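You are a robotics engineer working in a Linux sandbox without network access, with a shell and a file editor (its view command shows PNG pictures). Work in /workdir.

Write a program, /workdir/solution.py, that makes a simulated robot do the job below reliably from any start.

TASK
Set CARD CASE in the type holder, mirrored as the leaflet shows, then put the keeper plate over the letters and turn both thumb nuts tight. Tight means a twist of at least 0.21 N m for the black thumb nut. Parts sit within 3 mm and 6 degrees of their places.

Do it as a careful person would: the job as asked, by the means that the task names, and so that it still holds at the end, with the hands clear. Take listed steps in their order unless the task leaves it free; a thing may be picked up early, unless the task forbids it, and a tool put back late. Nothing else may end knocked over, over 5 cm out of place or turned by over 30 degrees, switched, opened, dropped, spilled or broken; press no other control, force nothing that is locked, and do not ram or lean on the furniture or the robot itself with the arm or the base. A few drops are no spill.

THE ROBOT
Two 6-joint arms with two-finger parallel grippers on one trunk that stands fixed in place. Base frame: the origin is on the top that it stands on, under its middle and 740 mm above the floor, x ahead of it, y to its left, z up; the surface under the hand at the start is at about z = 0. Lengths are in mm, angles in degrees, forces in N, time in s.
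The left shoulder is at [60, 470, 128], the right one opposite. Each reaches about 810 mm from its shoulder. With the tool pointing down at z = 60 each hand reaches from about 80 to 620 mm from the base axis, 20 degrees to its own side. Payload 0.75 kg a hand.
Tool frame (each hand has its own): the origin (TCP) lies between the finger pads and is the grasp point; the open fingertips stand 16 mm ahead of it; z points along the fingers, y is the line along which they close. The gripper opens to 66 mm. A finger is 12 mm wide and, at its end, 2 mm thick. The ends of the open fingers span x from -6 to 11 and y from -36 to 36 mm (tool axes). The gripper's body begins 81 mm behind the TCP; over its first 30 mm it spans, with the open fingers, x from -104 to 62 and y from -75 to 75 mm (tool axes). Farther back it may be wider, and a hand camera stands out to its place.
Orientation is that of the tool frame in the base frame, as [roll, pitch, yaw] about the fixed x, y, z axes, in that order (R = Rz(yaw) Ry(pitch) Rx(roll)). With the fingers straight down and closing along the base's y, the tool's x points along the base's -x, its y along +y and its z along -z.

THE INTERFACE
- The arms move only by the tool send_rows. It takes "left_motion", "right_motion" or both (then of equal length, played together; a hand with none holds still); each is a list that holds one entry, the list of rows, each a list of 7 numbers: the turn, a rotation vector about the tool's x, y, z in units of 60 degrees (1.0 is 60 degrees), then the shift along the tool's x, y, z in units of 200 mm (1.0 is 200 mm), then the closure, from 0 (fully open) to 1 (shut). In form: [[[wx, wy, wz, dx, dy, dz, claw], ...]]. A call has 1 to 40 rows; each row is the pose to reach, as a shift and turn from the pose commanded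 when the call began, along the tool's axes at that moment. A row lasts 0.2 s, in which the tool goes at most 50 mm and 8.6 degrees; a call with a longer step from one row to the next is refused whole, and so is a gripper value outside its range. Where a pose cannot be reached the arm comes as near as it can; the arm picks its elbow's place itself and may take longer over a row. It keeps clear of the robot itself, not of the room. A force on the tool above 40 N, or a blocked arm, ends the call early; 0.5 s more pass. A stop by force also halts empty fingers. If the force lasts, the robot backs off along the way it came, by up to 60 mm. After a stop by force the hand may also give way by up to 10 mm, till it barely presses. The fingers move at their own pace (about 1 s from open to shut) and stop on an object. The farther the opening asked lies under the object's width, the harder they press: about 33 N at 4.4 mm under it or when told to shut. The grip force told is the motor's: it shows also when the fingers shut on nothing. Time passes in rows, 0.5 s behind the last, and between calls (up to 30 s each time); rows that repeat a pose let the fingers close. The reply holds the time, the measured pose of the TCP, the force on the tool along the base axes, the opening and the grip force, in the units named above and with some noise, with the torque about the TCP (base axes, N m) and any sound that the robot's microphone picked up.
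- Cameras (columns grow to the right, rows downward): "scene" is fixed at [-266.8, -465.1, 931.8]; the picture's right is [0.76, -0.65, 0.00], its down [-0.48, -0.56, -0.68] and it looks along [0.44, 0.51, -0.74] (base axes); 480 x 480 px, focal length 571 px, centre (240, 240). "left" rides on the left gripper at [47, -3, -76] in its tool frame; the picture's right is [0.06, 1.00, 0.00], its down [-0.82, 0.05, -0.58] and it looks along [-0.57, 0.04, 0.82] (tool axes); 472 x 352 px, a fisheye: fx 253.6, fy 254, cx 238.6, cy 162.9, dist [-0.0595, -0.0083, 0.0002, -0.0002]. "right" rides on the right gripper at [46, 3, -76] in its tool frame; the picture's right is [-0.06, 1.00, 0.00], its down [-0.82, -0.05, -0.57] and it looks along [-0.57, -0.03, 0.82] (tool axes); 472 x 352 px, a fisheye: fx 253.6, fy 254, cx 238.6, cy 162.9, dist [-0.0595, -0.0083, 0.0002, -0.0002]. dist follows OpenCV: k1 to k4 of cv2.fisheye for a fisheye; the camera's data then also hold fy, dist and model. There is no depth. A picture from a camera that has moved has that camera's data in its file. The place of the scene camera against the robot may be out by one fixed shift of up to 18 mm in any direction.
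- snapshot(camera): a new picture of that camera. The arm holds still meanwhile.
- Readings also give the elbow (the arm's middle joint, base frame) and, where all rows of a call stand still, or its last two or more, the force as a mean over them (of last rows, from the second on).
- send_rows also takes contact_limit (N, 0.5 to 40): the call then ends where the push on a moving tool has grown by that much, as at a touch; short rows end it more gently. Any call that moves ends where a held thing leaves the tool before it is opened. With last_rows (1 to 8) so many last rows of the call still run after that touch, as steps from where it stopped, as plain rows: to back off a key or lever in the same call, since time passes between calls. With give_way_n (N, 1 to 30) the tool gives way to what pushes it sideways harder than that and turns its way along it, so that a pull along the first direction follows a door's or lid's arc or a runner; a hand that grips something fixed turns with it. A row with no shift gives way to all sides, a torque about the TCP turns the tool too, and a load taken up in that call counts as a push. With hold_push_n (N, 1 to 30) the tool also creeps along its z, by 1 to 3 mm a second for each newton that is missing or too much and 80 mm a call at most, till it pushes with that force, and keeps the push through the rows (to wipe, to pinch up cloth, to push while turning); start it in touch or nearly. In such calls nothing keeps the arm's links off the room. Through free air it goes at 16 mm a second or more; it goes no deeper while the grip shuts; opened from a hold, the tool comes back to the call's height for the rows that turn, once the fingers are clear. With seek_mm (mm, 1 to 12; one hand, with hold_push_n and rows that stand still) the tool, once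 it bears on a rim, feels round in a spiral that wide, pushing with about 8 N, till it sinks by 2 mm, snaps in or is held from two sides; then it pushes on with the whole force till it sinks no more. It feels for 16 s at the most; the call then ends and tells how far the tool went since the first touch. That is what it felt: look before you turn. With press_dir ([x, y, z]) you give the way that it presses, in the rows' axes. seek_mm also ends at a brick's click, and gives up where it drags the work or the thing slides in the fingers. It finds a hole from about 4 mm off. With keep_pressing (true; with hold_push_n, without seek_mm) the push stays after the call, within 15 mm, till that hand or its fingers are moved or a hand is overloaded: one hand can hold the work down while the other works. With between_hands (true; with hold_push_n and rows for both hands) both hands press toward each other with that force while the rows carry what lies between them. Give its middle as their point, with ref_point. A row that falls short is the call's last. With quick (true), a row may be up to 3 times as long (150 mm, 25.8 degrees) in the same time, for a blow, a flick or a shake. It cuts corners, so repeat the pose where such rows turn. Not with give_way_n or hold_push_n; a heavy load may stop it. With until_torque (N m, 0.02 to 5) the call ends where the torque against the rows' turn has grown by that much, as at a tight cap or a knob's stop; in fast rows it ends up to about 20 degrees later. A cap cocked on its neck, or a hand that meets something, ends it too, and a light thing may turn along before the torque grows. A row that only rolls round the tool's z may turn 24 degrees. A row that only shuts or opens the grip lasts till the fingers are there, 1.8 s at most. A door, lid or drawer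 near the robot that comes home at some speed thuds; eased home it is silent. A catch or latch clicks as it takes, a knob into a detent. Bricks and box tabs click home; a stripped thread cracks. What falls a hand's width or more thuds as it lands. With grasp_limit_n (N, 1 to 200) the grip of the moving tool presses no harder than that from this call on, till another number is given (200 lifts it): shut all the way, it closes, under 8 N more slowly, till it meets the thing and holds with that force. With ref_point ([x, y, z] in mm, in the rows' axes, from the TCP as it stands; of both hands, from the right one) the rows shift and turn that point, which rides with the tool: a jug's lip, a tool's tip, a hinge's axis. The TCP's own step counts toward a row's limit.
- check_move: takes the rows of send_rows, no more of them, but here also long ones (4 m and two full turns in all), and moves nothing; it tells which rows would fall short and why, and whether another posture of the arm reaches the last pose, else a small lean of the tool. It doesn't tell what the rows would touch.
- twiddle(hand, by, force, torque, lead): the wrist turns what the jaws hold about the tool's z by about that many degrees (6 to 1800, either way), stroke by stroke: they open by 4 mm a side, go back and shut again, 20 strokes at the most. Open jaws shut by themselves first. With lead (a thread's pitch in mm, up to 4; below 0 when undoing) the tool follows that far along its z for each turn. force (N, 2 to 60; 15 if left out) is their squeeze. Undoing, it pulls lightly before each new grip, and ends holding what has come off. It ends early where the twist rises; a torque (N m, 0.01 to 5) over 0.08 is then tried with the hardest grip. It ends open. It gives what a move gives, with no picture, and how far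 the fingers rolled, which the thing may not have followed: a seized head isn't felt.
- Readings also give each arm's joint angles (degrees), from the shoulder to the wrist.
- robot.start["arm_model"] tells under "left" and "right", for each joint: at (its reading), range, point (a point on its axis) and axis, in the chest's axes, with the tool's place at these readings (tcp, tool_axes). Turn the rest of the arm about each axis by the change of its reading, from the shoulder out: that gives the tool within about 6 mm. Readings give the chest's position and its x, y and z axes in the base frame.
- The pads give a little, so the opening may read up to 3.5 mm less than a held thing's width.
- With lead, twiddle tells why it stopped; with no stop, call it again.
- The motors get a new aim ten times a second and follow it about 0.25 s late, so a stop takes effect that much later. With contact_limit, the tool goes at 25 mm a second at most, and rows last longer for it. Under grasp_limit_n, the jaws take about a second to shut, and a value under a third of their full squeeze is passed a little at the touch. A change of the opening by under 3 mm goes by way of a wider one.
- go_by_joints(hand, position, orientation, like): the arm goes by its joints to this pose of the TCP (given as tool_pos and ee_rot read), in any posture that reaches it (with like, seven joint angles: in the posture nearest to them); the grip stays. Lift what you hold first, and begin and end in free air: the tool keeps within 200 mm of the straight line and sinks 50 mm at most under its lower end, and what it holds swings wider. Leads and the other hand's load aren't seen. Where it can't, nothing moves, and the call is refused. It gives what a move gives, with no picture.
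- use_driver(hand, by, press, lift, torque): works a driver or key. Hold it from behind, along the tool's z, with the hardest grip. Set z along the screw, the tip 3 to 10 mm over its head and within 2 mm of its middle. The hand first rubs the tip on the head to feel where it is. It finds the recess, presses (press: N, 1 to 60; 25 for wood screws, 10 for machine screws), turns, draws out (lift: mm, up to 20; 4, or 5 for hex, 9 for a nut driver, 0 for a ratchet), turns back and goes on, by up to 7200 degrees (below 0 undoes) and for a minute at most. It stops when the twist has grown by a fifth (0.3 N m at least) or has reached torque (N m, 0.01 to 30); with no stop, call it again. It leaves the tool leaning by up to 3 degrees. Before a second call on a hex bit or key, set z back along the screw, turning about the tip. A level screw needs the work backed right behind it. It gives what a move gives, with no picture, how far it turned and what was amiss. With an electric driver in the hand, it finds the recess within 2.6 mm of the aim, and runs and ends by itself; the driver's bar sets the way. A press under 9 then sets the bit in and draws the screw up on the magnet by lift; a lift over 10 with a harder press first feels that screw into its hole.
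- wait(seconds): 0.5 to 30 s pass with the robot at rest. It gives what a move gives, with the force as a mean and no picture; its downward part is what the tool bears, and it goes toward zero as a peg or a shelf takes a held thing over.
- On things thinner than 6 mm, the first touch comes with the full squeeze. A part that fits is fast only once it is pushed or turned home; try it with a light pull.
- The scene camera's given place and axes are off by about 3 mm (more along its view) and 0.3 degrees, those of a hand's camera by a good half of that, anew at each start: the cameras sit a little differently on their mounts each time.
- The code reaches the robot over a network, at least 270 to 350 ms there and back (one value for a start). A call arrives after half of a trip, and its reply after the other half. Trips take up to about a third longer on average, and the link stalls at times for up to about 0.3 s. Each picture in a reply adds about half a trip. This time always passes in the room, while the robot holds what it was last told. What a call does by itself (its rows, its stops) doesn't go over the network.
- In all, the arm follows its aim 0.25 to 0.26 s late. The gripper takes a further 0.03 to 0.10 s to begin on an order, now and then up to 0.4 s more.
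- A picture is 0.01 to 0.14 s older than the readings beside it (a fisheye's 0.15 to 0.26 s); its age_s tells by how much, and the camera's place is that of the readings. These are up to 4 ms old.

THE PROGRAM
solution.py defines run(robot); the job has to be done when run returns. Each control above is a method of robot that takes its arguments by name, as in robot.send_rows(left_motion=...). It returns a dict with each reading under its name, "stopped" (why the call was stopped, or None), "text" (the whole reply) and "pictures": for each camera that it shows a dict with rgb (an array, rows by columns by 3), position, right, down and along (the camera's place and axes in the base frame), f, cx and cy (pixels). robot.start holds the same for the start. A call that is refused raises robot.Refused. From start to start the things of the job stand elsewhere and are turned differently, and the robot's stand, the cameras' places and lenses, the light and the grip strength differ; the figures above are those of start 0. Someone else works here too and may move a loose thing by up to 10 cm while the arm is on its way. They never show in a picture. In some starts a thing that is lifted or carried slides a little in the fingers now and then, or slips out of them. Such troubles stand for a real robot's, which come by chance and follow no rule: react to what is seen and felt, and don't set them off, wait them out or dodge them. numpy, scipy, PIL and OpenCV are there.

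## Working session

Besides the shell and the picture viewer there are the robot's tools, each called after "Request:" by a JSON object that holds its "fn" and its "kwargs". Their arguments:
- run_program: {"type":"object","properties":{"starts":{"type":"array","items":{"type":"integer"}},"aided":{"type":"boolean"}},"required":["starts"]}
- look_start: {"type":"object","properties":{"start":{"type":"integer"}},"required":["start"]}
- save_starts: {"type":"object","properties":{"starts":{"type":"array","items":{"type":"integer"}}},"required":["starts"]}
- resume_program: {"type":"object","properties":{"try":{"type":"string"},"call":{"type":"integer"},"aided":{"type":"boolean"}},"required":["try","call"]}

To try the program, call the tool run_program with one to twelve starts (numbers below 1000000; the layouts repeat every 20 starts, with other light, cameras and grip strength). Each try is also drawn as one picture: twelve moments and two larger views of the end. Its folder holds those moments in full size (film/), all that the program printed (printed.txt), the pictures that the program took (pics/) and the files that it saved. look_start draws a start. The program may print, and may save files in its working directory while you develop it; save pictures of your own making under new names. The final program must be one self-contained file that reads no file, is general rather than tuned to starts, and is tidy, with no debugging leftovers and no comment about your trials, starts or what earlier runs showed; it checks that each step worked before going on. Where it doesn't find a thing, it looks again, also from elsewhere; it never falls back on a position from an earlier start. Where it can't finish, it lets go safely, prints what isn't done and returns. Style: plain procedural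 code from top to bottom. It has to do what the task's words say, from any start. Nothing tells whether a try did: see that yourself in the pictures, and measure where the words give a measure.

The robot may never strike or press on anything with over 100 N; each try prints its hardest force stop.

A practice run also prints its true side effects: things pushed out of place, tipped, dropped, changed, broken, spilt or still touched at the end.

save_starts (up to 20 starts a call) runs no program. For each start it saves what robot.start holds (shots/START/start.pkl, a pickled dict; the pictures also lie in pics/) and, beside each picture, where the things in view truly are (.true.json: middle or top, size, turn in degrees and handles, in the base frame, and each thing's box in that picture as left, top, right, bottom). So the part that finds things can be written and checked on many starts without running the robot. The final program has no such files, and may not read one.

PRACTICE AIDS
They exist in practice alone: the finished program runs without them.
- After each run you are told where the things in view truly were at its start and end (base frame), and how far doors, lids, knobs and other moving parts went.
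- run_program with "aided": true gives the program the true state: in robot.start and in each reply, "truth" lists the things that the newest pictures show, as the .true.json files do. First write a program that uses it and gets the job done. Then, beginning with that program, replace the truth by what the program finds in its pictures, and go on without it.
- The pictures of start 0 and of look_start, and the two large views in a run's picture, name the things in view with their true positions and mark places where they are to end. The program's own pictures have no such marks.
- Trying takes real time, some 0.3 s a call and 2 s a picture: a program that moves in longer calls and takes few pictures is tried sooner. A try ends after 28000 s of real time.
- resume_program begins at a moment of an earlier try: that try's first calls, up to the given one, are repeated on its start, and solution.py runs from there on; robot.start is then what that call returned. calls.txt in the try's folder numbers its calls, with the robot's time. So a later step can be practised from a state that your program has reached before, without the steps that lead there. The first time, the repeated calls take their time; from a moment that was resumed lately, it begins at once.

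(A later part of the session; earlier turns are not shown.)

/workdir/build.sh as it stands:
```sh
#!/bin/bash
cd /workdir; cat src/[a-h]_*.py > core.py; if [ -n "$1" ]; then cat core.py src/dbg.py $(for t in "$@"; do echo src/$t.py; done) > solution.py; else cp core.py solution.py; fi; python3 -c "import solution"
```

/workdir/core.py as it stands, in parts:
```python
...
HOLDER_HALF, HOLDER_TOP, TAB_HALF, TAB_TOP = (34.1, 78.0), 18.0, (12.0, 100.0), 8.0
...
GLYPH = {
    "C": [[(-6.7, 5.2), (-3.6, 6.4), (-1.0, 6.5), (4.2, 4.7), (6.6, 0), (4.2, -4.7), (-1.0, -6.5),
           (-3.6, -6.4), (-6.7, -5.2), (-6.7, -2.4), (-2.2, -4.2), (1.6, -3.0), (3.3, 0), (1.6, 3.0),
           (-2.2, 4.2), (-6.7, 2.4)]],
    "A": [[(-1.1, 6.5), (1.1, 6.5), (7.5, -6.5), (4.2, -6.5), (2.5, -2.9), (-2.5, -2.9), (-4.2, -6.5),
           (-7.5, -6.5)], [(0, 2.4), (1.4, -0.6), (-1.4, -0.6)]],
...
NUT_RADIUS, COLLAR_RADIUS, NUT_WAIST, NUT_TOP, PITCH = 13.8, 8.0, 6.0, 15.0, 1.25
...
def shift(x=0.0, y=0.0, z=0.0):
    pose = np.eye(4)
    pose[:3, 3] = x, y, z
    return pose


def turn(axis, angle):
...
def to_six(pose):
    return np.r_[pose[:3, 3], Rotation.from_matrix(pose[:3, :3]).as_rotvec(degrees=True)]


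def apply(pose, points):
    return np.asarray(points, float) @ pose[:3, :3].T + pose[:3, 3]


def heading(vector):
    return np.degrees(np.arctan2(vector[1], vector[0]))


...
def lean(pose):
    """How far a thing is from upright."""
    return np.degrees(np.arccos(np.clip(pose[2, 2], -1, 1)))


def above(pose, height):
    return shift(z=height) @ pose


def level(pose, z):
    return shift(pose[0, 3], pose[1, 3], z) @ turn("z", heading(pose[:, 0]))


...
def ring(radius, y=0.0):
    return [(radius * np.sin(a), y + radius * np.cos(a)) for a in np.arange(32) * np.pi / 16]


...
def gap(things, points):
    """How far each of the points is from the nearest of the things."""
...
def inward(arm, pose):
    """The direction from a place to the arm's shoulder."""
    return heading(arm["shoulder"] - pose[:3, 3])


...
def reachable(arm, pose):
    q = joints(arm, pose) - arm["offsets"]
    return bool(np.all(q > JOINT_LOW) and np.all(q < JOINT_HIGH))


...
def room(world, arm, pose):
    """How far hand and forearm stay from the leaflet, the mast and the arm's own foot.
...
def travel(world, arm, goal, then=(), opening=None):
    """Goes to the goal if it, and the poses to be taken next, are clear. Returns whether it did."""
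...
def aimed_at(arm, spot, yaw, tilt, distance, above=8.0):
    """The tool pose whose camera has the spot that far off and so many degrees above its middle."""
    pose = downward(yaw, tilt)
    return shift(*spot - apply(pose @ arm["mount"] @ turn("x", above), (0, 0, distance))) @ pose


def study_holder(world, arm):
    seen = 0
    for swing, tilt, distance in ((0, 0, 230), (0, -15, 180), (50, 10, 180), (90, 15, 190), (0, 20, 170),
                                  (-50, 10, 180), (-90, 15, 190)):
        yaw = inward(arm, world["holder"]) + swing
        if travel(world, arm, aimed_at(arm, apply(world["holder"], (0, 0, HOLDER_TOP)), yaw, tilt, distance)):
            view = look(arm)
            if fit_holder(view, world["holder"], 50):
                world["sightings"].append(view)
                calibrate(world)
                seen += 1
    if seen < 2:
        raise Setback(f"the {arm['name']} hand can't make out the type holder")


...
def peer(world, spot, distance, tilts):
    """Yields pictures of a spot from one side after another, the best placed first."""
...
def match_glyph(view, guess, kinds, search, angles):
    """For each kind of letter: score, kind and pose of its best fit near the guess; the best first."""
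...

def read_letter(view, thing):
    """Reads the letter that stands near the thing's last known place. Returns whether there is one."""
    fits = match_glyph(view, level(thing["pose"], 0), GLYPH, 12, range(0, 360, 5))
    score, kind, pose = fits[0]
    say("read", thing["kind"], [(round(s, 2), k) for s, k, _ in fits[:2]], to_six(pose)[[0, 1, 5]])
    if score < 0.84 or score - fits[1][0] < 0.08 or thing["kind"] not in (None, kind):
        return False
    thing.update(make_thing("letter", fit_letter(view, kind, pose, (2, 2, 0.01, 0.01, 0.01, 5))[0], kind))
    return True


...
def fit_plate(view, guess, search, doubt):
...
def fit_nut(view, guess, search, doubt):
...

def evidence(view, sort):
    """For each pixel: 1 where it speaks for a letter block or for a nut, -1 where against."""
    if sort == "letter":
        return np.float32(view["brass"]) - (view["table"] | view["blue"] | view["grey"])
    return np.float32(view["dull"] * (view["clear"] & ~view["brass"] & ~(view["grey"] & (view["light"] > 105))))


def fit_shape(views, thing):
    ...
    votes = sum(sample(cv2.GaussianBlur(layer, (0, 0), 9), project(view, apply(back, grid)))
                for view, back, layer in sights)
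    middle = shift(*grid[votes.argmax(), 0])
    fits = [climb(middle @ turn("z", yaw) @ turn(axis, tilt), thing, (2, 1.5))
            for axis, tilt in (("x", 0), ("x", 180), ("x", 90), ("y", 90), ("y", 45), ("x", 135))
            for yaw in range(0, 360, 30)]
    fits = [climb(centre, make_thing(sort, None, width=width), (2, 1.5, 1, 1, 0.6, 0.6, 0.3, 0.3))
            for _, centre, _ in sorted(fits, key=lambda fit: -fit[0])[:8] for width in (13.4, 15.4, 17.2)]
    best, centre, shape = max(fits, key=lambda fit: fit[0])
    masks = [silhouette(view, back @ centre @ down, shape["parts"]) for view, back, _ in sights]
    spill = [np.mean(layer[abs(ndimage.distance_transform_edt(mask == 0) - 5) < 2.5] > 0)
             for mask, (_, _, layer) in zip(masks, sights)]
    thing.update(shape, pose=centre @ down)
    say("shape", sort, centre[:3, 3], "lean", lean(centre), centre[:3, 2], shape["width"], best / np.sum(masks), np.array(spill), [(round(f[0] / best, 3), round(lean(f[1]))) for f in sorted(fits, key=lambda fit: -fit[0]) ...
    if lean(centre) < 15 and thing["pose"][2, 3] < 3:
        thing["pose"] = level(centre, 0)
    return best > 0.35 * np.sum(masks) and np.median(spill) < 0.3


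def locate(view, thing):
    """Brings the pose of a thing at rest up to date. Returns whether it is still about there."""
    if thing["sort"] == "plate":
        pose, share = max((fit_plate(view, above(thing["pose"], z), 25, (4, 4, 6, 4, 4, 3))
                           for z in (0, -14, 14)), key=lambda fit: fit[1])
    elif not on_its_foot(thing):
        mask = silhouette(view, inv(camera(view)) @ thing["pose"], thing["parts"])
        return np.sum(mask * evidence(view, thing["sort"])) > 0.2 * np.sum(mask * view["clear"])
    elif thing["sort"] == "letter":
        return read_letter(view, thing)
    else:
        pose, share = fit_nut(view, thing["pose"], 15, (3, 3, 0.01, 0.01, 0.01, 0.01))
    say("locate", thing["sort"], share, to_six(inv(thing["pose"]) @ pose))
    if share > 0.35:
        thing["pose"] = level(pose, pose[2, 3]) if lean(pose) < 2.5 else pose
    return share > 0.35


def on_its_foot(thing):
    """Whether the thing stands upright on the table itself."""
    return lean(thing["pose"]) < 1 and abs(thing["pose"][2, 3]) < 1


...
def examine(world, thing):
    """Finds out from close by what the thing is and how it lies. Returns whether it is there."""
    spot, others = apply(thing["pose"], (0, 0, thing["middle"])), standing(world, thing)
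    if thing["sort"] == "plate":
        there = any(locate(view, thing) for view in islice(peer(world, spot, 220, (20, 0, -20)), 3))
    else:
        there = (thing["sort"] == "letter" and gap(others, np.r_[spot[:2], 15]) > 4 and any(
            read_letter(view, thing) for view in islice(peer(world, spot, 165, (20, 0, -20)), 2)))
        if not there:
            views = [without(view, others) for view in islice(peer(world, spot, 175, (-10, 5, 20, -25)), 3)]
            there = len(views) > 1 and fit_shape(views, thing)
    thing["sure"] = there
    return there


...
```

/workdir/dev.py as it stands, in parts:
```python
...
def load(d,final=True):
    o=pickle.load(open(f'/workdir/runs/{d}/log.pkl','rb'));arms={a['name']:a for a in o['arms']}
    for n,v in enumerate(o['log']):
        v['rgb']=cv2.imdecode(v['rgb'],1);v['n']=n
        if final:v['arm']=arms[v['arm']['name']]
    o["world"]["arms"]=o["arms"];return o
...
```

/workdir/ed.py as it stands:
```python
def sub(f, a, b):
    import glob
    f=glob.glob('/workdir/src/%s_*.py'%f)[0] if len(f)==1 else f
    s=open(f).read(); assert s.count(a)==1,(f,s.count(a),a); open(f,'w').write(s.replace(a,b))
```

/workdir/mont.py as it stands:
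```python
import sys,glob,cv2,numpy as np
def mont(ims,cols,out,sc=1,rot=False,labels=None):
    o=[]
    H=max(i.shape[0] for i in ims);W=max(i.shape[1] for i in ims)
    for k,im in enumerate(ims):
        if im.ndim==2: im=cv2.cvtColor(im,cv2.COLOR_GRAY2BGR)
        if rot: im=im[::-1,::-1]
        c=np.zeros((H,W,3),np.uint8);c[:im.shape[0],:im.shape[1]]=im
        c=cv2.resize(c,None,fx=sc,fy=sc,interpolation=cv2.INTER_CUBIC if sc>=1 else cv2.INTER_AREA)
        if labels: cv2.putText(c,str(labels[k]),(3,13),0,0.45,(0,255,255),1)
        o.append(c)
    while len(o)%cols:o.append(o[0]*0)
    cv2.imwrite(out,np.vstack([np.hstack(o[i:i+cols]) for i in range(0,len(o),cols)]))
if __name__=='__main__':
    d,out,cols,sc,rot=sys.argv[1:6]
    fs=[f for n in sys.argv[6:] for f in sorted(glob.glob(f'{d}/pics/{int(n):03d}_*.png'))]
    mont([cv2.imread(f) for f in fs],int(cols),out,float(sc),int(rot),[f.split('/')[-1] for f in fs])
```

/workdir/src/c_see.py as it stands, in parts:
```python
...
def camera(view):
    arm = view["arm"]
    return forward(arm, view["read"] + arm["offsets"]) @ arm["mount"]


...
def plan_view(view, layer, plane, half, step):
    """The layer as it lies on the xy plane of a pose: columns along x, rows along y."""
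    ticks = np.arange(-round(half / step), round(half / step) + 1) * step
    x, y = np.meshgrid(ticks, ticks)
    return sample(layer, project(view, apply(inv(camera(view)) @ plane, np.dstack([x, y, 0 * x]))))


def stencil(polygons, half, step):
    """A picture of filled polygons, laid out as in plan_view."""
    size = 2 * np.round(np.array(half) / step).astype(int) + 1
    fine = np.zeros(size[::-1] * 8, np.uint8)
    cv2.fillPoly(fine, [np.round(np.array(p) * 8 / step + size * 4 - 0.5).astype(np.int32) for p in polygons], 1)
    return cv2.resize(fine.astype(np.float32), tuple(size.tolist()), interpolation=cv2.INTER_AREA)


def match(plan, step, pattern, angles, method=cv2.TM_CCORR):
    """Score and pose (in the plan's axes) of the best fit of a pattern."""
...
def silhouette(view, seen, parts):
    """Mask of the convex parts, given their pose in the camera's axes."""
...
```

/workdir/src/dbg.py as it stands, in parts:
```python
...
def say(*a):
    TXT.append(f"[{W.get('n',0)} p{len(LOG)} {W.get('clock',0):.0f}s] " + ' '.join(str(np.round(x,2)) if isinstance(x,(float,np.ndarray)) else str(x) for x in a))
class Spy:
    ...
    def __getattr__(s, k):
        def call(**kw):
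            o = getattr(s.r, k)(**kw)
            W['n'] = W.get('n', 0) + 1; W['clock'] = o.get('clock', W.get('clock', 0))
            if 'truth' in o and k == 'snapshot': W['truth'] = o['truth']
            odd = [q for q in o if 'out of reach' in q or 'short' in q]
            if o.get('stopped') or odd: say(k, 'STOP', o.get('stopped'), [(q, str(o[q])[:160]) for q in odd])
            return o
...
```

```bash
cd /workdir && cat > sh10.py <<'EOF'
from dev import *
o=load('017_start10');w=o['world'];w['seats']=[]
print(to_six(w['holder']),to_six(w['leaflet']))
for arm in w['arms']:
    print(arm['name'],arm['offsets'])
    for swing, tilt, distance in ((0, 0, 230), (0, -15, 180), (50, 10, 180), (90, 15, 190), (0, 20, 170),(-50, 10, 180), (-90, 15, 190)):
        yaw = inward(arm, w["holder"]) + swing
        r=[]
        for dt,dd in ((0,0),(-12,0),(-24,0),(-12,40),(-24,40),(-36,40)):
            p=aimed_at(arm, apply(w["holder"], (0, 0, HOLDER_TOP)), yaw, tilt+dt, distance+dd)
            r.append((round(room(w,arm,p)),reachable(arm,p)*1,round(p[2,3])))
        print(swing,tilt,distance,r)
print([(v['n'],v['arm']['name'],v['by'][-1]) for v in o['log'][:19]])
EOF
python3 sh10.py; grep -c "check_move" runs/017_start10/say.txt
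```

```text
[337.65  92.52   0.     0.     0.    -0.98] [555.45  95.22   0.     0.     0.     6.  ]
left [-0.23 -0.04 -0.23 -2.76 -3.59 -0.44]
0 0 230 [(234, 1, 147), (228, 1, 131), (186, 1, 111), (218, 1, 162), (155, 1, 136), (103, 1, 105)]
0 -15 180 [(224, 1, 90), (213, 1, 76), (-100, 0, 60), (181, 1, 99), (-100, 0, 76), (-100, 0, 50)]
50 10 180 [(184, 1, 108), (220, 1, 101), (176, 1, 91), (202, 1, 136), (152, 1, 121), (104, 1, 101)]
90 15 190 [(175, 1, 119), (211, 1, 113), (192, 1, 103), (217, 1, 150), (172, 1, 136), (120, 1, 117)]
0 20 170 [(178, 1, 100), (199, 1, 97), (215, 1, 91), (223, 1, 135), (233, 1, 125), (229, 1, 111)]
-50 10 180 [(197, 1, 108), (189, 1, 101), (181, 1, 91), (200, 1, 136), (187, 1, 121), (165, 1, 101)]
-90 15 190 [(205, 1, 119), (192, 1, 113), (160, 1, 103), (196, 1, 150), (156, 1, 136), (114, 1, 117)]
right [ 0.1   0.03  0.19 -3.55  0.29 -3.36]
0 0 230 [(-100, 0, 149), (191, 1, 133), (172, 1, 113), (178, 1, 164), (162, 1, 138), (158, 1, 106)]
0 -15 180 [(192, 1, 92), (186, 1, 78), (174, 1, 61), (172, 1, 101), (163, 1, 78), (-100, 0, 51)]
50 10 180 [(-100, 0, 109), (-100, 0, 103), (186, 1, 93), (-100, 0, 138), (194, 1, 123), (172, 1, 103)]
90 15 190 [(-100, 0, 121), (-100, 0, 115), (-100, 0, 105), (-100, 0, 152), (-100, 0, 138), (-100, 0, 118)]
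0 20 170 [(-100, 0, 102), (-100, 0, 99), (192, 1, 93), (-100, 0, 137), (192, 1, 127), (191, 1, 112)]
-50 10 180 [(-100, 0, 109), (-100, 0, 103), (135, 1, 93), (-100, 0, 138), (116, 1, 123), (74, 1, 103)]
-90 15 190 [(-100, 0, 121), (-100, 0, 115), (-100, 0, 105), (-100, 0, 152), (-100, 0, 138), (-100, 0, 118)]
[(0, 'left', 'survey'), (1, 'left', 'survey'), (2, 'left', 'survey'), (3, 'left', 'survey'), (4, 'left', 'survey'), (5, 'right', 'survey'), (6, 'right', 'survey'), (7, 'right', 'survey'), (8, 'right', 'survey'), (9, 'right', 'survey'), (10, 'left', 'study_holder'), (11, 'left', 'study_holder'), (12, 'left', 'study_holder'), (13, 'left', 'study_holder'), (14, 'left', 'study_holder'), (15, 'left', 'study_holder'), (16, 'left', 'study_holder'), (17, 'right', 'study_holder'), (18, 'left', 'survey')]
0
```

```bash
cd /workdir && python3 - <<'EOF'
from ed import sub
sub('d','''    seen = 0
    for swing''','''    seen, top = 0, apply(world["holder"], (0, 0, HOLDER_TOP))
    for swing''')
sub('d','''        if travel(world, arm, aimed_at(arm, apply(world["holder"], (0, 0, HOLDER_TOP)), yaw, tilt, distance)):
''','''        if any(travel(world, arm, aimed_at(arm, top, yaw, tilt - less, distance + less)) for less in (0, 12, 24, 32)):
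''')
sub('e','''def evidence(view, sort):''','''def read_nut(view, thing):
    """Finds the upright nut, an even face round a dark hole, near the thing's last known place."""
    pose, share = fit_nut(view, spot_under(thing), 15, (3, 3, 0.01, 0.01, 0.01, 0.01))
    face = cv2.GaussianBlur(1 - stencil([ring(3.6)], (8.5, 8.5), 0.5), (0, 0), 1.5)
    plan = plan_view(view, view["light"], above(pose, NUT_TOP), 10, 0.5)
    score = match(plan, 0.5, face, [0], cv2.TM_CCOEFF_NORMED)[0]
    say("read nut", share, score, pose[:2, 3])
    if share < 0.35 or score < 0.55:
        return False
    thing["pose"] = pose
    return True


def evidence(view, sort):''')
sub('e','''match_glyph(view, level(thing["pose"], 0), GLYPH, 12''','''match_glyph(view, spot_under(thing), GLYPH, 12''')
sub('e','''def read_letter(view, thing):''','''def spot_under(thing):
    return level(thing["pose"] @ shift(z=thing["middle"]), 0)


def read_letter(view, thing):''')
sub('e','''    best, centre, shape = max(fits, key=lambda fit: fit[0])
''','''    best, centre, shape = max(fits, key=lambda fit: fit[0] * (1 + 0.04 * fit[1][:2, 2] @ thing["pose"][:2, 2]))
''')
sub('e','''    if lean(centre) < 15 and thing["pose"][2, 3] < 3:
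        thing["pose"] = level(centre, 0)
    return best''','''    if sort == "nut":
        rest_nut(views, thing)
    elif lean(centre) < 15 and thing["pose"][2, 3] < 3:
        thing["pose"] = spot_under(thing)
    return best''')
sub('e','''def locate(view, thing):
    """Brings the pose of a thing at rest up to date. Returns whether it is still about there."""
    if thing["sort"] == "plate":
        pose, share = max((fit_plate(view, above(thing["pose"], z), 25, (4, 4, 6, 4, 4, 3))
                           for z in (0, -14, 14)), key=lambda fit: fit[1])
    elif not on_its_foot(thing):
        mask = silhouette(view, inv(camera(view)) @ thing["pose"], thing["parts"])
        return np.sum(mask * evidence(view, thing["sort"])) > 0.2 * np.sum(mask * view["clear"])
    elif thing["sort"] == "letter":
        return read_letter(view, thing)
    else:
        pose, share = fit_nut(view, thing["pose"], 15, (3, 3, 0.01, 0.01, 0.01, 0.01))
    say("locate", thing["sort"], share, to_six(inv(thing["pose"]) @ pose))
    if share > 0.35:
        thing["pose"] = level(pose, pose[2, 3]) if lean(pose) < 2.5 else pose
    return share > 0.35
''','''def rest_nut(views, thing):
    """Takes a nut's rough pose to the nearest in which it can rest: upright, upside down or on its rim."""
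    centre = thing["pose"] @ shift(z=thing["middle"])
    flat, on_table = abs(centre[2, 2]) > 0.55, centre[2, 3] < 18
    if on_table:
        height, tilt = (thing["middle"], 180) if flat else (NUT_RADIUS, 90)
        centre = shift(*centre[:2, 3], height) @ turn("z", heading(centre[:, 2])) @ turn("y", tilt)
    elif flat:
        centre = level(centre, centre[2, 3])
    thing["pose"] = centre @ shift(z=-thing["middle"])
    for view in views:
        if on_table and read_nut(view, thing):
            break


def locate(view, thing):
    """Brings the pose of a thing at rest up to date. Returns whether it is still about there."""
    if thing["sort"] == "plate":
        pose, share = max((fit_plate(view, above(thing["pose"], z), 25, (4, 4, 6, 4, 4, 3))
                           for z in (0, -14, 14)), key=lambda fit: fit[1])
        say("locate", thing["sort"], share, to_six(inv(thing["pose"]) @ pose))
        if share > 0.35:
            thing["pose"] = level(pose, pose[2, 3]) if lean(pose) < 2.5 else pose
        return share > 0.35
    if on_its_foot(thing):
        return read_upright(view, thing)
    mask = silhouette(view, inv(camera(view)) @ thing["pose"], thing["parts"])
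    return np.sum(mask * evidence(view, thing["sort"])) > 0.2 * np.sum(mask * view["clear"])
''')
sub('e','''def evidence(view, sort):''','''def read_upright(view, thing):
    return read_letter(view, thing) if thing["sort"] == "letter" else read_nut(view, thing)


def evidence(view, sort):''')
sub('e','''        there = (thing["sort"] == "letter" and gap(others, np.r_[spot[:2], 15]) > 4 and any(
            read_letter(view, thing) for view in islice(peer(world, spot, 165, (20, 0, -20)), 2)))
''','''        there = gap(others, np.r_[spot[:2], 15]) > 4 and any(
            read_upright(view, thing) for view in islice(peer(world, spot, 165, (20, 0, -20)), 2))
''')
sub('src/dbg.py',"if o.get('stopped') or odd: say(k, 'STOP', o.get('stopped'), [(q, str(o[q])[:160]) for q in odd])","if o.get('stopped') or odd: say(k, 'STOP' if k != 'check_move' else 'short', o.get('stopped'), [(q, str(o[q])[:160]) for q in odd])")
EOF
cat > sl.sh <<'EOF'
#!/bin/bash
# sl.sh RUNPREFIX pattern [max]
for d in /workdir/runs/$1*; do echo "== $(basename $d) $(tail -1 $d/say.txt | cut -c1-22)"; grep -E "$2" $d/say.txt | cut -c1-${4:-170} | head -${3:-30}; done
EOF
chmod +x sl.sh; ./build.sh full
```

```text
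(no output)
```

Request:
{"fn": "run_program", "kwargs": {"starts": [0,1,2,3,4,5,7,8,9,10,11,12], "aided": true}}

```text
start 0: the program ran to its end; ended at 1385 s after 722 calls; force stops 0; side effects: none; picture: runs/018_start0/film.png
truly, at the start (base frame, mm): brass letter c block middle [128.0, 160.0, 13.0], turned -141.0 degrees; brass letter a block middle [102.0, 69.0, 13.0], turned 142.0 degrees; brass letter r block middle [188.0, 445.0, 13.0], turned 13.0 degrees; brass letter d block middle [123.0, -121.0, 13.0], turned 70.0 degrees; brass letter c block middle [319.0, 71.0, 13.0], turned 107.0 degrees; brass letter a block middle [300.0, -9.0, 13.0], turned -175.0 degrees; brass letter s block middle [175.0, -43.0, 13.0], turned -72.0 degrees; brass letter e block middle [233.0, 368.0, 13.0], turned -156.0 degrees; blue keeper plate middle [268.0, -257.0, 18.0], turned -4.0 degrees; black thumb nut middle [260.0, -46.0, 8.0], turned -177.0 degrees; black thumb nut middle [329.0, 252.0, 8.0], turned 96.0 degrees; brass letter n block middle [310.0, 335.0, 13.0], turned -94.0 degrees; plate rest middle [268.0, -257.0, 7.0], turned -95.0 degrees; leaflet middle [489.0, 102.0, 133.0], turned -94.0 degrees; brass letter p block middle [215.0, -125.0, 13.0], turned -85.0 degrees
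truly, at the end (base frame, mm): brass letter c block middle [245.0, 75.0, 19.0], turned -90.0 degrees; brass letter a block middle [245.0, 91.0, 19.0], turned -90.0 degrees; brass letter r block middle [245.0, 107.0, 19.0], turned -90.0 degrees; brass letter d block middle [245.0, 124.0, 19.0], turned -90.0 degrees; brass letter c block middle [215.0, 77.0, 19.0], turned -90.0 degrees; brass letter a block middle [215.0, 94.0, 19.0], turned -90.0 degrees; brass letter s block middle [215.0, 109.0, 19.0], turned -90.0 degrees; brass letter e block middle [215.0, 123.0, 19.0], turned -90.0 degrees; blue keeper plate middle [230.0, 100.0, 22.0], turned -90.0 degrees; black thumb nut middle [230.0, 40.0, 34.0], turned 104.0 degrees; black thumb nut middle [230.0, 160.0, 34.0], turned 53.0 degrees; brass letter n block middle [310.0, 335.0, 13.0], turned -94.0 degrees; plate rest middle [268.0, -258.0, 7.0], turned -95.0 degrees

start 1: the program ran to its end; ended at 1408 s after 730 calls; force stops 0; side effects: none; picture: runs/018_start1/film.png
truly, at the start (base frame, mm): brass letter c block middle [331.0, 213.0, 13.0], turned 177.0 degrees; brass letter a block middle [182.0, 16.0, 13.0], turned -164.0 degrees; brass letter r block middle [296.0, 228.0, 13.0], turned -82.0 degrees; brass letter d block middle [316.0, -100.0, 13.0], turned 63.0 degrees; brass letter c block middle [188.0, -164.0, 13.0], turned -84.0 degrees; brass letter a block middle [344.0, 129.0, 13.0], turned -157.0 degrees; brass letter s block middle [160.0, 254.0, 13.0], turned 18.0 degrees; brass letter e block middle [393.0, 245.0, 13.0], turned 10.0 degrees; blue keeper plate middle [212.0, -297.0, 18.0], turned 1.0 degrees; black thumb nut middle [301.0, 424.0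, 8.0], turned -161.0 degrees; black thumb nut middle [416.0, -247.0, 8.0], turned 104.0 degrees; brass letter p block middle [265.0, -175.0, 13.0], turned -85.0 degrees; brass letter n block middle [360.0, 285.0, 13.0], turned -94.0 degrees; leaflet middle [539.0, 78.0, 133.0], turned -97.0 degrees; plate rest middle [212.0, -297.0, 7.0], turned -90.0 degrees
truly, at the end (base frame, mm): brass letter c block middle [295.0, 25.0, 19.0], turned -90.0 degrees; brass letter a block middle [265.0, 44.0, 19.0], turned -90.0 degrees; brass letter r block middle [295.0, 57.0, 19.0], turned -90.0 degrees; brass letter d block middle [295.0, 74.0, 19.0], turned -90.0 degrees; brass letter c block middle [265.0, 27.0, 19.0], turned -90.0 degrees; brass letter a block middle [295.0, 41.0, 19.0], turned -90.0 degrees; brass letter s block middle [265.0, 59.0, 19.0], turned -90.0 degrees; brass letter e block middle [265.0, 73.0, 19.0], turned -90.0 degrees; blue keeper plate middle [280.0, 51.0, 22.0], turned -90.0 degrees; black thumb nut middle [280.0, 110.0, 34.0], turned 70.0 degrees; black thumb nut middle [280.0, -10.0, 34.0], turned 119.0 degrees; plate rest middle [212.0, -297.0, 7.0], turned -90.0 degrees; brass letter n block middle [360.0, 285.0, 13.0], turned -94.0 degrees

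start 2: the program ran to its end; ended at 1447 s after 739 calls; force stops 1, the hardest at 40 N; side effects: none; picture: runs/018_start2/film.png
truly, at the start (base frame, mm): brass letter c block middle [128.0, 264.0, 13.0], turned 29.0 degrees; brass letter a block middle [290.0, -63.0, 13.0], turned -143.0 degrees; brass letter r block middle [286.0, 265.0, 13.0], turned 98.0 degrees; brass letter d block middle [130.0, -318.0, 13.0], turned 30.0 degrees; brass letter c block middle [71.0, -67.0, 13.0], turned 29.0 degrees; brass letter a block middle [194.0, 147.0, 13.0], turned -70.0 degrees; brass letter s block middle [256.0, 142.0, 13.0], turned -142.0 degrees; brass letter e block middle [83.0, -16.0, 13.0], turned -122.0 degrees; blue keeper plate middle [314.0, -382.0, 18.0], turned 10.0 degrees; black thumb nut middle [19.0, 122.0, 8.0], turned 167.0 degrees; black thumb nut middle [211.0, -254.0, 8.0], turned 167.0 degrees; brass letter n block middle [260.0, 185.0, 13.0], turned -94.0 degrees; leaflet middle [492.0, -40.0, 133.0], turned -88.0 degrees; brass letter p block middle [165.0, -275.0, 13.0], turned -85.0 degrees; plate rest middle [314.0, -382.0, 7.0], turned -81.0 degrees
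truly, at the end (base frame, mm): brass letter c block middle [165.0, -72.0, 19.0], turned -90.0 degrees; brass letter a block middle [195.0, -57.0, 19.0], turned -90.0 degrees; brass letter r block middle [195.0, -41.0, 19.0], turned -90.0 degrees; brass letter d block middle [195.0, -25.0, 19.0], turned -90.0 degrees; brass letter c block middle [195.0, -74.0, 19.0], turned -90.0 degrees; brass letter a block middle [165.0, -55.0, 19.0], turned -90.0 degrees; brass letter s block middle [165.0, -39.0, 19.0], turned -90.0 degrees; brass letter e block middle [165.0, -26.0, 19.0], turned -90.0 degrees; blue keeper plate middle [180.0, -49.0, 22.0], turned 90.0 degrees; black thumb nut middle [180.0, 10.0, 34.0], turned 123.0 degrees; black thumb nut middle [180.0, -110.0, 34.0], turned 103.0 degrees; plate rest middle [314.0, -382.0, 7.0], turned -81.0 degrees; brass letter p block middle [165.0, -275.0, 13.0], turned -85.0 degrees

start 3: the program ran to its end; ended at 1843 s after 944 calls; force stops 0; side effects: none; picture: runs/018_start3/film.png
truly, at the start (base frame, mm): brass letter c block middle [444.0, 260.0, 13.0], turned -84.0 degrees; brass letter a block middle [308.0, -103.0, 13.0], turned 90.0 degrees; brass letter r block middle [395.0, -67.0, 13.0], turned 152.0 degrees; brass letter d block middle [426.0, 50.0, 13.0], turned -171.0 degrees; brass letter c block middle [217.0, -241.0, 13.0], turned 67.0 degrees; brass letter a block middle [399.0, 125.0, 13.0], turned -97.0 degrees; brass letter s block middle [329.0, 370.0, 13.0], turned -102.0 degrees; brass letter e block middle [292.0, 285.0, 13.0], turned 27.0 degrees; blue keeper plate middle [446.0, -355.0, 18.0], turned -11.0 degrees; black thumb nut middle [509.0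, 227.0, 8.0], turned 149.0 degrees; black thumb nut middle [115.0, -268.0, 8.0], turned -51.0 degrees; brass letter n block middle [410.0, 235.0, 13.0], turned -94.0 degrees; brass letter p block middle [315.0, -225.0, 13.0], turned -85.0 degrees; plate rest middle [446.0, -355.0, 7.0], turned -102.0 degrees; leaflet middle [651.0, 17.0, 133.0], turned -90.0 degrees
truly, at the end (base frame, mm): brass letter c block middle [345.0, -23.0, 19.0], turned -90.0 degrees; brass letter a block middle [315.0, -6.0, 19.0], turned -90.0 degrees; brass letter r block middle [345.0, 9.0, 19.0], turned -90.0 degrees; brass letter d block middle [345.0, 25.0, 19.0], turned -90.0 degrees; brass letter c block middle [315.0, -22.0, 19.0], turned -90.0 degrees; brass letter a block middle [345.0, -7.0, 19.0], turned -90.0 degrees; brass letter s block middle [315.0, 10.0, 19.0], turned -90.0 degrees; brass letter e block middle [315.0, 23.0, 19.0], turned -90.0 degrees; blue keeper plate middle [329.0, 1.0, 22.0], turned 90.0 degrees; black thumb nut middle [330.0, 60.0, 34.0], turned 126.0 degrees; black thumb nut middle [330.0, -60.0, 34.0], turned 93.0 degrees; plate rest middle [446.0, -354.0, 7.0], turned -102.0 degrees; brass letter p block middle [315.0, -225.0, 13.0], turned -85.0 degrees; brass letter n block middle [410.0, 235.0, 13.0], turned -94.0 degrees
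Not done: nut. Reason: the nut is not on the stud.

start 4: the program ran to its end; ended at 1423 s after 729 calls; force stops 0; side effects: none; picture: runs/018_start4/film.png
truly, at the start (base frame, mm): brass letter c block middle [141.0, 163.0, 13.0], turned -102.0 degrees; brass letter a block middle [207.0, 190.0, 13.0], turned 99.0 degrees; brass letter r block middle [385.0, 176.0, 13.0], turned 151.0 degrees; brass letter d block middle [175.0, -183.0, 13.0], turned -177.0 degrees; brass letter c block middle [413.0, -112.0, 13.0], turned -87.0 degrees; brass letter a block middle [378.0, -35.0, 13.0], turned 172.0 degrees; brass letter s block middle [430.0, 300.0, 13.0], turned 160.0 degrees; brass letter e block middle [347.0, 156.0, 13.0], turned -24.0 degrees; blue keeper plate middle [482.0, -308.0, 18.0], turned 29.0 degrees; black thumb nut middle [264.0, -49.0, 8.0], turned -88.0 degrees; brass letter p block middle [315.0, -225.0, 13.0], turned -85.0 degrees; brass letter n block middle [410.0, 235.0, 13.0], turned -94.0 degrees; plate rest middle [482.0, -308.0, 7.0], turned -62.0 degrees; leaflet middle [609.0, 21.0, 133.0], turned -86.0 degrees
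truly, at the end (base frame, mm): brass letter c block middle [345.0, -25.0, 19.0], turned -90.0 degrees; brass letter a block middle [345.0, -9.0, 19.0], turned -90.0 degrees; brass letter r block middle [345.0, 7.0, 19.0], turned -90.0 degrees; brass letter d block middle [345.0, 23.0, 19.0], turned -90.0 degrees; brass letter c block middle [315.0, -23.0, 19.0], turned -90.0 degrees; brass letter a block middle [315.0, -7.0, 19.0], turned -90.0 degrees; brass letter s block middle [315.0, 9.0, 19.0], turned -90.0 degrees; brass letter e block middle [315.0, 23.0, 19.0], turned -90.0 degrees; blue keeper plate middle [329.0, 0.0, 22.0], turned 90.0 degrees; black thumb nut middle [330.0, 60.0, 34.0], turned -97.0 degrees; black thumb nut middle [330.0, -60.0, 34.0], turned -174.0 degrees; brass letter p block middle [315.0, -225.0, 13.0], turned -85.0 degrees; plate rest middle [483.0, -308.0, 7.0], turned -62.0 degrees; brass letter n block middle [410.0, 235.0, 13.0], turned -94.0 degrees

start 5: the program ran to its end; ended at 1337 s after 674 calls; force stops 0; side effects: none; picture: runs/018_start5/film.png
truly, at the start (base frame, mm): brass letter c block middle [347.0, 329.0, 13.0], turned 17.0 degrees; brass letter a block middle [297.0, -144.0, 13.0], turned -104.0 degrees; brass letter r block middle [265.0, 191.0, 13.0], turned 54.0 degrees; brass letter d block middle [248.0, -95.0, 13.0], turned 41.0 degrees; brass letter c block middle [375.0, -217.0, 13.0], turned -94.0 degrees; brass letter a block middle [250.0, -351.0, 13.0], turned 45.0 degrees; brass letter s block middle [396.0, 274.0, 13.0], turned 121.0 degrees; brass letter e block middle [373.0, 134.0, 13.0], turned 41.0 degrees; blue keeper plate middle [360.0, -341.0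, 18.0], turned -32.0 degrees; black thumb nut middle [209.0, 122.0, 8.0], turned 138.0 degrees; black thumb nut middle [153.0, -54.0, 8.0], turned -13.0 degrees; brass letter p block middle [315.0, -225.0, 13.0], turned -85.0 degrees; brass letter n block middle [410.0, 235.0, 13.0], turned -94.0 degrees; plate rest middle [360.0, -341.0, 7.0], turned -123.0 degrees; leaflet middle [642.0, 74.0, 133.0], turned -83.0 degrees
truly, at the end (base frame, mm): brass letter c block middle [315.0, -23.0, 19.0], turned -90.0 degrees; brass letter a block middle [315.0, -5.0, 19.0], turned -90.0 degrees; brass letter r block middle [345.0, 9.0, 19.0], turned -90.0 degrees; brass letter d block middle [345.0, 25.0, 19.0], turned -90.0 degrees; brass letter c block middle [345.0, -25.0, 19.0], turned -90.0 degrees; brass letter a block middle [345.0, -7.0, 19.0], turned -90.0 degrees; brass letter s block middle [315.0, 11.0, 19.0], turned -90.0 degrees; brass letter e block middle [315.0, 24.0, 19.0], turned -90.0 degrees; blue keeper plate middle [330.0, 1.0, 22.0], turned 90.0 degrees; black thumb nut middle [330.0, 60.0, 34.0], turned 129.0 degrees; black thumb nut middle [330.0, -60.0, 34.0], turned -57.0 degrees; plate rest middle [360.0, -341.0, 7.0], turned -123.0 degrees; brass letter p block middle [315.0, -225.0, 13.0], turned -85.0 degrees; brass letter n block middle [410.0, 235.0, 13.0], turned -94.0 degrees

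start 7: the program ran to its end; ended at 1372 s after 710 calls; force stops 0; side effects: none; picture: runs/018_start7/film.png
truly, at the start (base frame, mm): brass letter c block middle [183.0, 190.0, 13.0], turned 101.0 degrees; brass letter a block middle [279.0, 231.0, 13.0], turned 153.0 degrees; brass letter r block middle [162.0, 259.0, 13.0], turned 59.0 degrees; brass letter d block middle [117.0, 51.0, 13.0], turned 170.0 degrees; brass letter c block middle [275.0, -132.0, 13.0], turned -154.0 degrees; brass letter a block middle [170.0, -174.0, 13.0], turned 76.0 degrees; brass letter s block middle [75.0, 93.0, 13.0], turned 28.0 degrees; brass letter e block middle [234.0, 296.0, 13.0], turned -171.0 degrees; blue keeper plate middle [134.0, -296.0, 18.0], turned 33.0 degrees; black thumb nut middle [181.0, -101.0, 8.0], turned 112.0 degrees; black thumb nut middle [339.0, 82.0, 8.0], turned 145.0 degrees; leaflet middle [504.0, 62.0, 133.0], turned -95.0 degrees; brass letter n block middle [310.0, 285.0, 13.0], turned -94.0 degrees; brass letter p block middle [215.0, -175.0, 13.0], turned -85.0 degrees; plate rest middle [134.0, -296.0, 7.0], turned -58.0 degrees
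truly, at the end (base frame, mm): brass letter c block middle [245.0, 25.0, 19.0], turned -90.0 degrees; brass letter a block middle [245.0, 41.0, 19.0], turned -90.0 degrees; brass letter r block middle [245.0, 57.0, 19.0], turned -90.0 degrees; brass letter d block middle [245.0, 73.0, 19.0], turned -90.0 degrees; brass letter c block middle [215.0, 27.0, 19.0], turned -90.0 degrees; brass letter a block middle [215.0, 43.0, 19.0], turned -90.0 degrees; brass letter s block middle [215.0, 59.0, 19.0], turned -90.0 degrees; brass letter e block middle [215.0, 73.0, 19.0], turned -90.0 degrees; blue keeper plate middle [230.0, 50.0, 22.0], turned -90.0 degrees; black thumb nut middle [230.0, -10.0, 34.0], turned 30.0 degrees; black thumb nut middle [230.0, 110.0, 34.0], turned 110.0 degrees; brass letter n block middle [310.0, 285.0, 13.0], turned -94.0 degrees; plate rest middle [135.0, -296.0, 7.0], turned -58.0 degrees

start 8: the program ran to its end; ended at 1254 s after 635 calls; force stops 0; side effects: none; picture: runs/018_start8/film.png
truly, at the start (base frame, mm): brass letter c block middle [294.0, 237.0, 13.0], turned 70.0 degrees; brass letter a block middle [282.0, 341.0, 13.0], turned 38.0 degrees; brass letter r block middle [173.0, 62.0, 13.0], turned 40.0 degrees; brass letter d block middle [277.0, 189.0, 13.0], turned 70.0 degrees; brass letter c block middle [152.0, 14.0, 13.0], turned 65.0 degrees; brass letter a block middle [93.0, 71.0, 13.0], turned -91.0 degrees; brass letter s block middle [413.0, 203.0, 13.0], turned -29.0 degrees; brass letter e block middle [429.0, 139.0, 13.0], turned -114.0 degrees; blue keeper plate middle [241.0, -289.0, 18.0], turned 32.0 degrees; black thumb nut middle [378.0, -154.0, 8.0], turned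 -65.0 degrees; black thumb nut middle [358.0, -33.0, 8.0], turned -107.0 degrees; brass letter p block middle [265.0, -175.0, 13.0], turned -85.0 degrees; brass letter n block middle [360.0, 285.0, 13.0], turned -94.0 degrees; leaflet middle [582.0, 124.0, 133.0], turned -84.0 degrees; plate rest middle [241.0, -289.0, 7.0], turned -59.0 degrees
truly, at the end (base frame, mm): brass letter c block middle [295.0, 25.0, 19.0], turned -90.0 degrees; brass letter a block middle [295.0, 41.0, 19.0], turned -90.0 degrees; brass letter r block middle [295.0, 57.0, 19.0], turned -90.0 degrees; brass letter d block middle [295.0, 74.0, 19.0], turned -90.0 degrees; brass letter c block middle [265.0, 27.0, 19.0], turned -90.0 degrees; brass letter a block middle [265.0, 44.0, 19.0], turned -90.0 degrees; brass letter s block middle [265.0, 59.0, 19.0], turned -90.0 degrees; brass letter e block middle [265.0, 73.0, 19.0], turned -90.0 degrees; blue keeper plate middle [280.0, 51.0, 22.0], turned 90.0 degrees; black thumb nut middle [280.0, -10.0, 34.0], turned -69.0 degrees; black thumb nut middle [280.0, 110.0, 34.0], turned 71.0 degrees; plate rest middle [241.0, -290.0, 7.0], turned -59.0 degrees; brass letter n block middle [360.0, 285.0, 13.0], turned -94.0 degrees

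start 9: the program ran to its end; ended at 1321 s after 698 calls; force stops 0; side effects: none; picture: runs/018_start9/film.png
truly, at the start (base frame, mm): brass letter c block middle [265.0, 231.0, 13.0], turned 93.0 degrees; brass letter a block middle [113.0, 33.0, 13.0], turned -41.0 degrees; brass letter r block middle [189.0, 286.0, 13.0], turned -83.0 degrees; brass letter d block middle [403.0, -346.0, 13.0], turned 25.0 degrees; brass letter c block middle [322.0, -46.0, 13.0], turned 91.0 degrees; brass letter a block middle [340.0, 144.0, 13.0], turned 0.0 degrees; brass letter s block middle [197.0, 188.0, 13.0], turned -61.0 degrees; brass letter e block middle [154.0, 38.0, 13.0], turned -85.0 degrees; blue keeper plate middle [265.0, -250.0, 18.0], turned 8.0 degrees; black thumb nut middle [255.0, 344.0, 8.0], turned 171.0 degrees; black thumb nut middle [121.0, -97.0, 8.0], turned -95.0 degrees; brass letter n block middle [310.0, 285.0, 13.0], turned -94.0 degrees; brass letter p block middle [215.0, -175.0, 13.0], turned -85.0 degrees; leaflet middle [533.0, 116.0, 133.0], turned -85.0 degrees; plate rest middle [265.0, -250.0, 7.0], turned -83.0 degrees
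truly, at the end (base frame, mm): brass letter c block middle [245.0, 25.0, 19.0], turned -90.0 degrees; brass letter a block middle [215.0, 43.0, 19.0], turned -90.0 degrees; brass letter r block middle [245.0, 57.0, 19.0], turned -90.0 degrees; brass letter d block middle [245.0, 74.0, 19.0], turned -90.0 degrees; brass letter c block middle [215.0, 27.0, 19.0], turned -90.0 degrees; brass letter a block middle [245.0, 41.0, 19.0], turned -90.0 degrees; brass letter s block middle [215.0, 59.0, 19.0], turned -90.0 degrees; brass letter e block middle [215.0, 73.0, 19.0], turned -90.0 degrees; blue keeper plate middle [230.0, 50.0, 22.0], turned -90.0 degrees; black thumb nut middle [230.0, 110.0, 34.0], turned 53.0 degrees; black thumb nut middle [230.0, -10.0, 34.0], turned -134.0 degrees; brass letter n block middle [310.0, 285.0, 13.0], turned -94.0 degrees; plate rest middle [265.0, -250.0, 7.0], turned -83.0 degrees

start 10: the program ran to its end; ended at 1274 s after 652 calls; force stops 0; side effects: none; picture: runs/018_start10/film.png
truly, at the start (base frame, mm): brass letter c block middle [125.0, 257.0, 13.0], turned 30.0 degrees; brass letter a block middle [270.0, 11.0, 13.0], turned 155.0 degrees; brass letter r block middle [247.0, 249.0, 13.0], turned -1.0 degrees; brass letter d block middle [430.0, 70.0, 13.0], turned 118.0 degrees; brass letter c block middle [134.0, -67.0, 13.0], turned 70.0 degrees; brass letter a block middle [458.0, -46.0, 13.0], turned -160.0 degrees; brass letter s block middle [249.0, -65.0, 13.0], turned 35.0 degrees; brass letter e block middle [126.0, 303.0, 13.0], turned -34.0 degrees; blue keeper plate middle [332.0, -226.0, 18.0], turned -11.0 degrees; black thumb nut middle [428.0, 228.0, 8.0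], turned -31.0 degrees; black thumb nut middle [481.0, 122.0, 8.0], turned -15.0 degrees; brass letter n block middle [410.0, 335.0, 13.0], turned -94.0 degrees; brass letter p block middle [315.0, -125.0, 13.0], turned -85.0 degrees; plate rest middle [332.0, -226.0, 7.0], turned -102.0 degrees; leaflet middle [642.0, 118.0, 133.0], turned -84.0 degrees
truly, at the end (base frame, mm): brass letter c block middle [345.0, 75.0, 19.0], turned -90.0 degrees; brass letter a block middle [345.0, 91.0, 19.0], turned -90.0 degrees; brass letter r block middle [345.0, 107.0, 19.0], turned -90.0 degrees; brass letter d block middle [345.0, 123.0, 19.0], turned -90.0 degrees; brass letter c block middle [315.0, 77.0, 19.0], turned -90.0 degrees; brass letter a block middle [315.0, 94.0, 19.0], turned -90.0 degrees; brass letter s block middle [315.0, 109.0, 19.0], turned -90.0 degrees; brass letter e block middle [315.0, 124.0, 19.0], turned -90.0 degrees; blue keeper plate middle [330.0, 101.0, 22.0], turned 90.0 degrees; black thumb nut middle [330.0, 160.0, 34.0], turned -65.0 degrees; black thumb nut middle [330.0, 40.0, 34.0], turned -55.0 degrees; plate rest middle [332.0, -226.0, 7.0], turned -102.0 degrees

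start 11: the program ran to its end; ended at 1423 s after 769 calls; force stops 0; side effects: none; picture: runs/018_start11/film.png
truly, at the start (base frame, mm): brass letter c block middle [190.0, 10.0, 13.0], turned -155.0 degrees; brass letter a block middle [175.0, 199.0, 13.0], turned 67.0 degrees; brass letter r block middle [82.0, 134.0, 13.0], turned 155.0 degrees; brass letter d block middle [41.0, 110.0, 13.0], turned 42.0 degrees; brass letter c block middle [82.0, -151.0, 13.0], turned 111.0 degrees; brass letter a block middle [191.0, -143.0, 13.0], turned -150.0 degrees; brass letter s block middle [147.0, -121.0, 13.0], turned 173.0 degrees; brass letter e block middle [74.0, 52.0, 13.0], turned -48.0 degrees; blue keeper plate middle [134.0, -352.0, 18.0], turned -9.0 degrees; black thumb nut middle [185.0, 327.0, 8.0], turned -152.0 degrees; black thumb nut middle [164.0, -240.0, 8.0], turned 38.0 degrees; leaflet middle [408.0, -134.0, 133.0], turned -80.0 degrees; brass letter n block middle [210.0, 235.0, 13.0], turned -94.0 degrees; plate rest middle [134.0, -352.0, 7.0], turned -100.0 degrees; brass letter p block middle [115.0, -225.0, 13.0], turned -85.0 degrees
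truly, at the end (base frame, mm): brass letter c block middle [115.0, -22.0, 19.0], turned -90.0 degrees; brass letter a block middle [115.0, -5.0, 19.0], turned -90.0 degrees; brass letter r block middle [145.0, 9.0, 19.0], turned -90.0 degrees; brass letter d block middle [145.0, 25.0, 19.0], turned -90.0 degrees; brass letter c block middle [145.0, -25.0, 19.0], turned -90.0 degrees; brass letter a block middle [145.0, -7.0, 19.0], turned -90.0 degrees; brass letter s block middle [115.0, 11.0, 19.0], turned -90.0 degrees; brass letter e block middle [115.0, 24.0, 19.0], turned -90.0 degrees; blue keeper plate middle [130.0, 1.0, 22.0], turned 90.0 degrees; black thumb nut middle [130.0, 60.0, 34.0], turned 152.0 degrees; black thumb nut middle [130.0, -60.0, 34.0], turned 46.0 degrees; plate rest middle [134.0, -352.0, 7.0], turned -100.0 degrees; brass letter n block middle [210.0, 235.0, 13.0], turned -94.0 degrees; brass letter p block middle [115.0, -225.0, 13.0], turned -85.0 degrees

start 12: the program ran to its end; ended at 1673 s after 867 calls; force stops 0; side effects: none; picture: runs/018_start12/film.png
truly, at the start (base frame, mm): brass letter c block middle [131.0, -32.0, 13.0], turned 32.0 degrees; brass letter a block middle [389.0, 54.0, 13.0], turned -65.0 degrees; brass letter r block middle [203.0, 79.0, 13.0], turned -171.0 degrees; brass letter d block middle [340.0, 29.0, 13.0], turned 56.0 degrees; brass letter c block middle [289.0, -213.0, 13.0], turned -13.0 degrees; brass letter a block middle [349.0, -191.0, 13.0], turned -173.0 degrees; brass letter s block middle [241.0, 173.0, 13.0], turned 55.0 degrees; brass letter e block middle [102.0, 230.0, 13.0], turned -156.0 degrees; blue keeper plate middle [248.0, -418.0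, 18.0], turned -5.0 degrees; black thumb nut middle [181.0, -130.0, 8.0], turned 26.0 degrees; black thumb nut middle [70.0, 38.0, 8.0], turned -99.0 degrees; brass letter n block middle [360.0, 185.0, 13.0], turned -94.0 degrees; leaflet middle [573.0, -145.0, 133.0], turned -86.0 degrees; brass letter p block middle [265.0, -275.0, 13.0], turned -85.0 degrees; plate rest middle [248.0, -418.0, 7.0], turned -96.0 degrees
truly, at the end (base frame, mm): brass letter c block middle [265.0, -72.0, 19.0], turned -90.0 degrees; brass letter a block middle [265.0, -55.0, 19.0], turned -90.0 degrees; brass letter r block middle [295.0, -41.0, 19.0], turned -90.0 degrees; brass letter d block middle [295.0, -25.0, 19.0], turned -90.0 degrees; brass letter c block middle [295.0, -75.0, 19.0], turned -90.0 degrees; brass letter a block middle [295.0, -57.0, 19.0], turned -90.0 degrees; brass letter s block middle [265.0, -40.0, 19.0], turned -90.0 degrees; brass letter e block middle [265.0, -26.0, 19.0], turned -90.0 degrees; blue keeper plate middle [280.0, -49.0, 22.0], turned 90.0 degrees; black thumb nut middle [280.0, -110.0, 34.0], turned -13.0 degrees; black thumb nut middle [280.0, 10.0, 34.0], turned -134.0 degrees; plate rest middle [248.0, -418.0, 7.0], turned -96.0 degrees; brass letter p block middle [265.0, -275.0, 13.0], turned -85.0 degrees
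```

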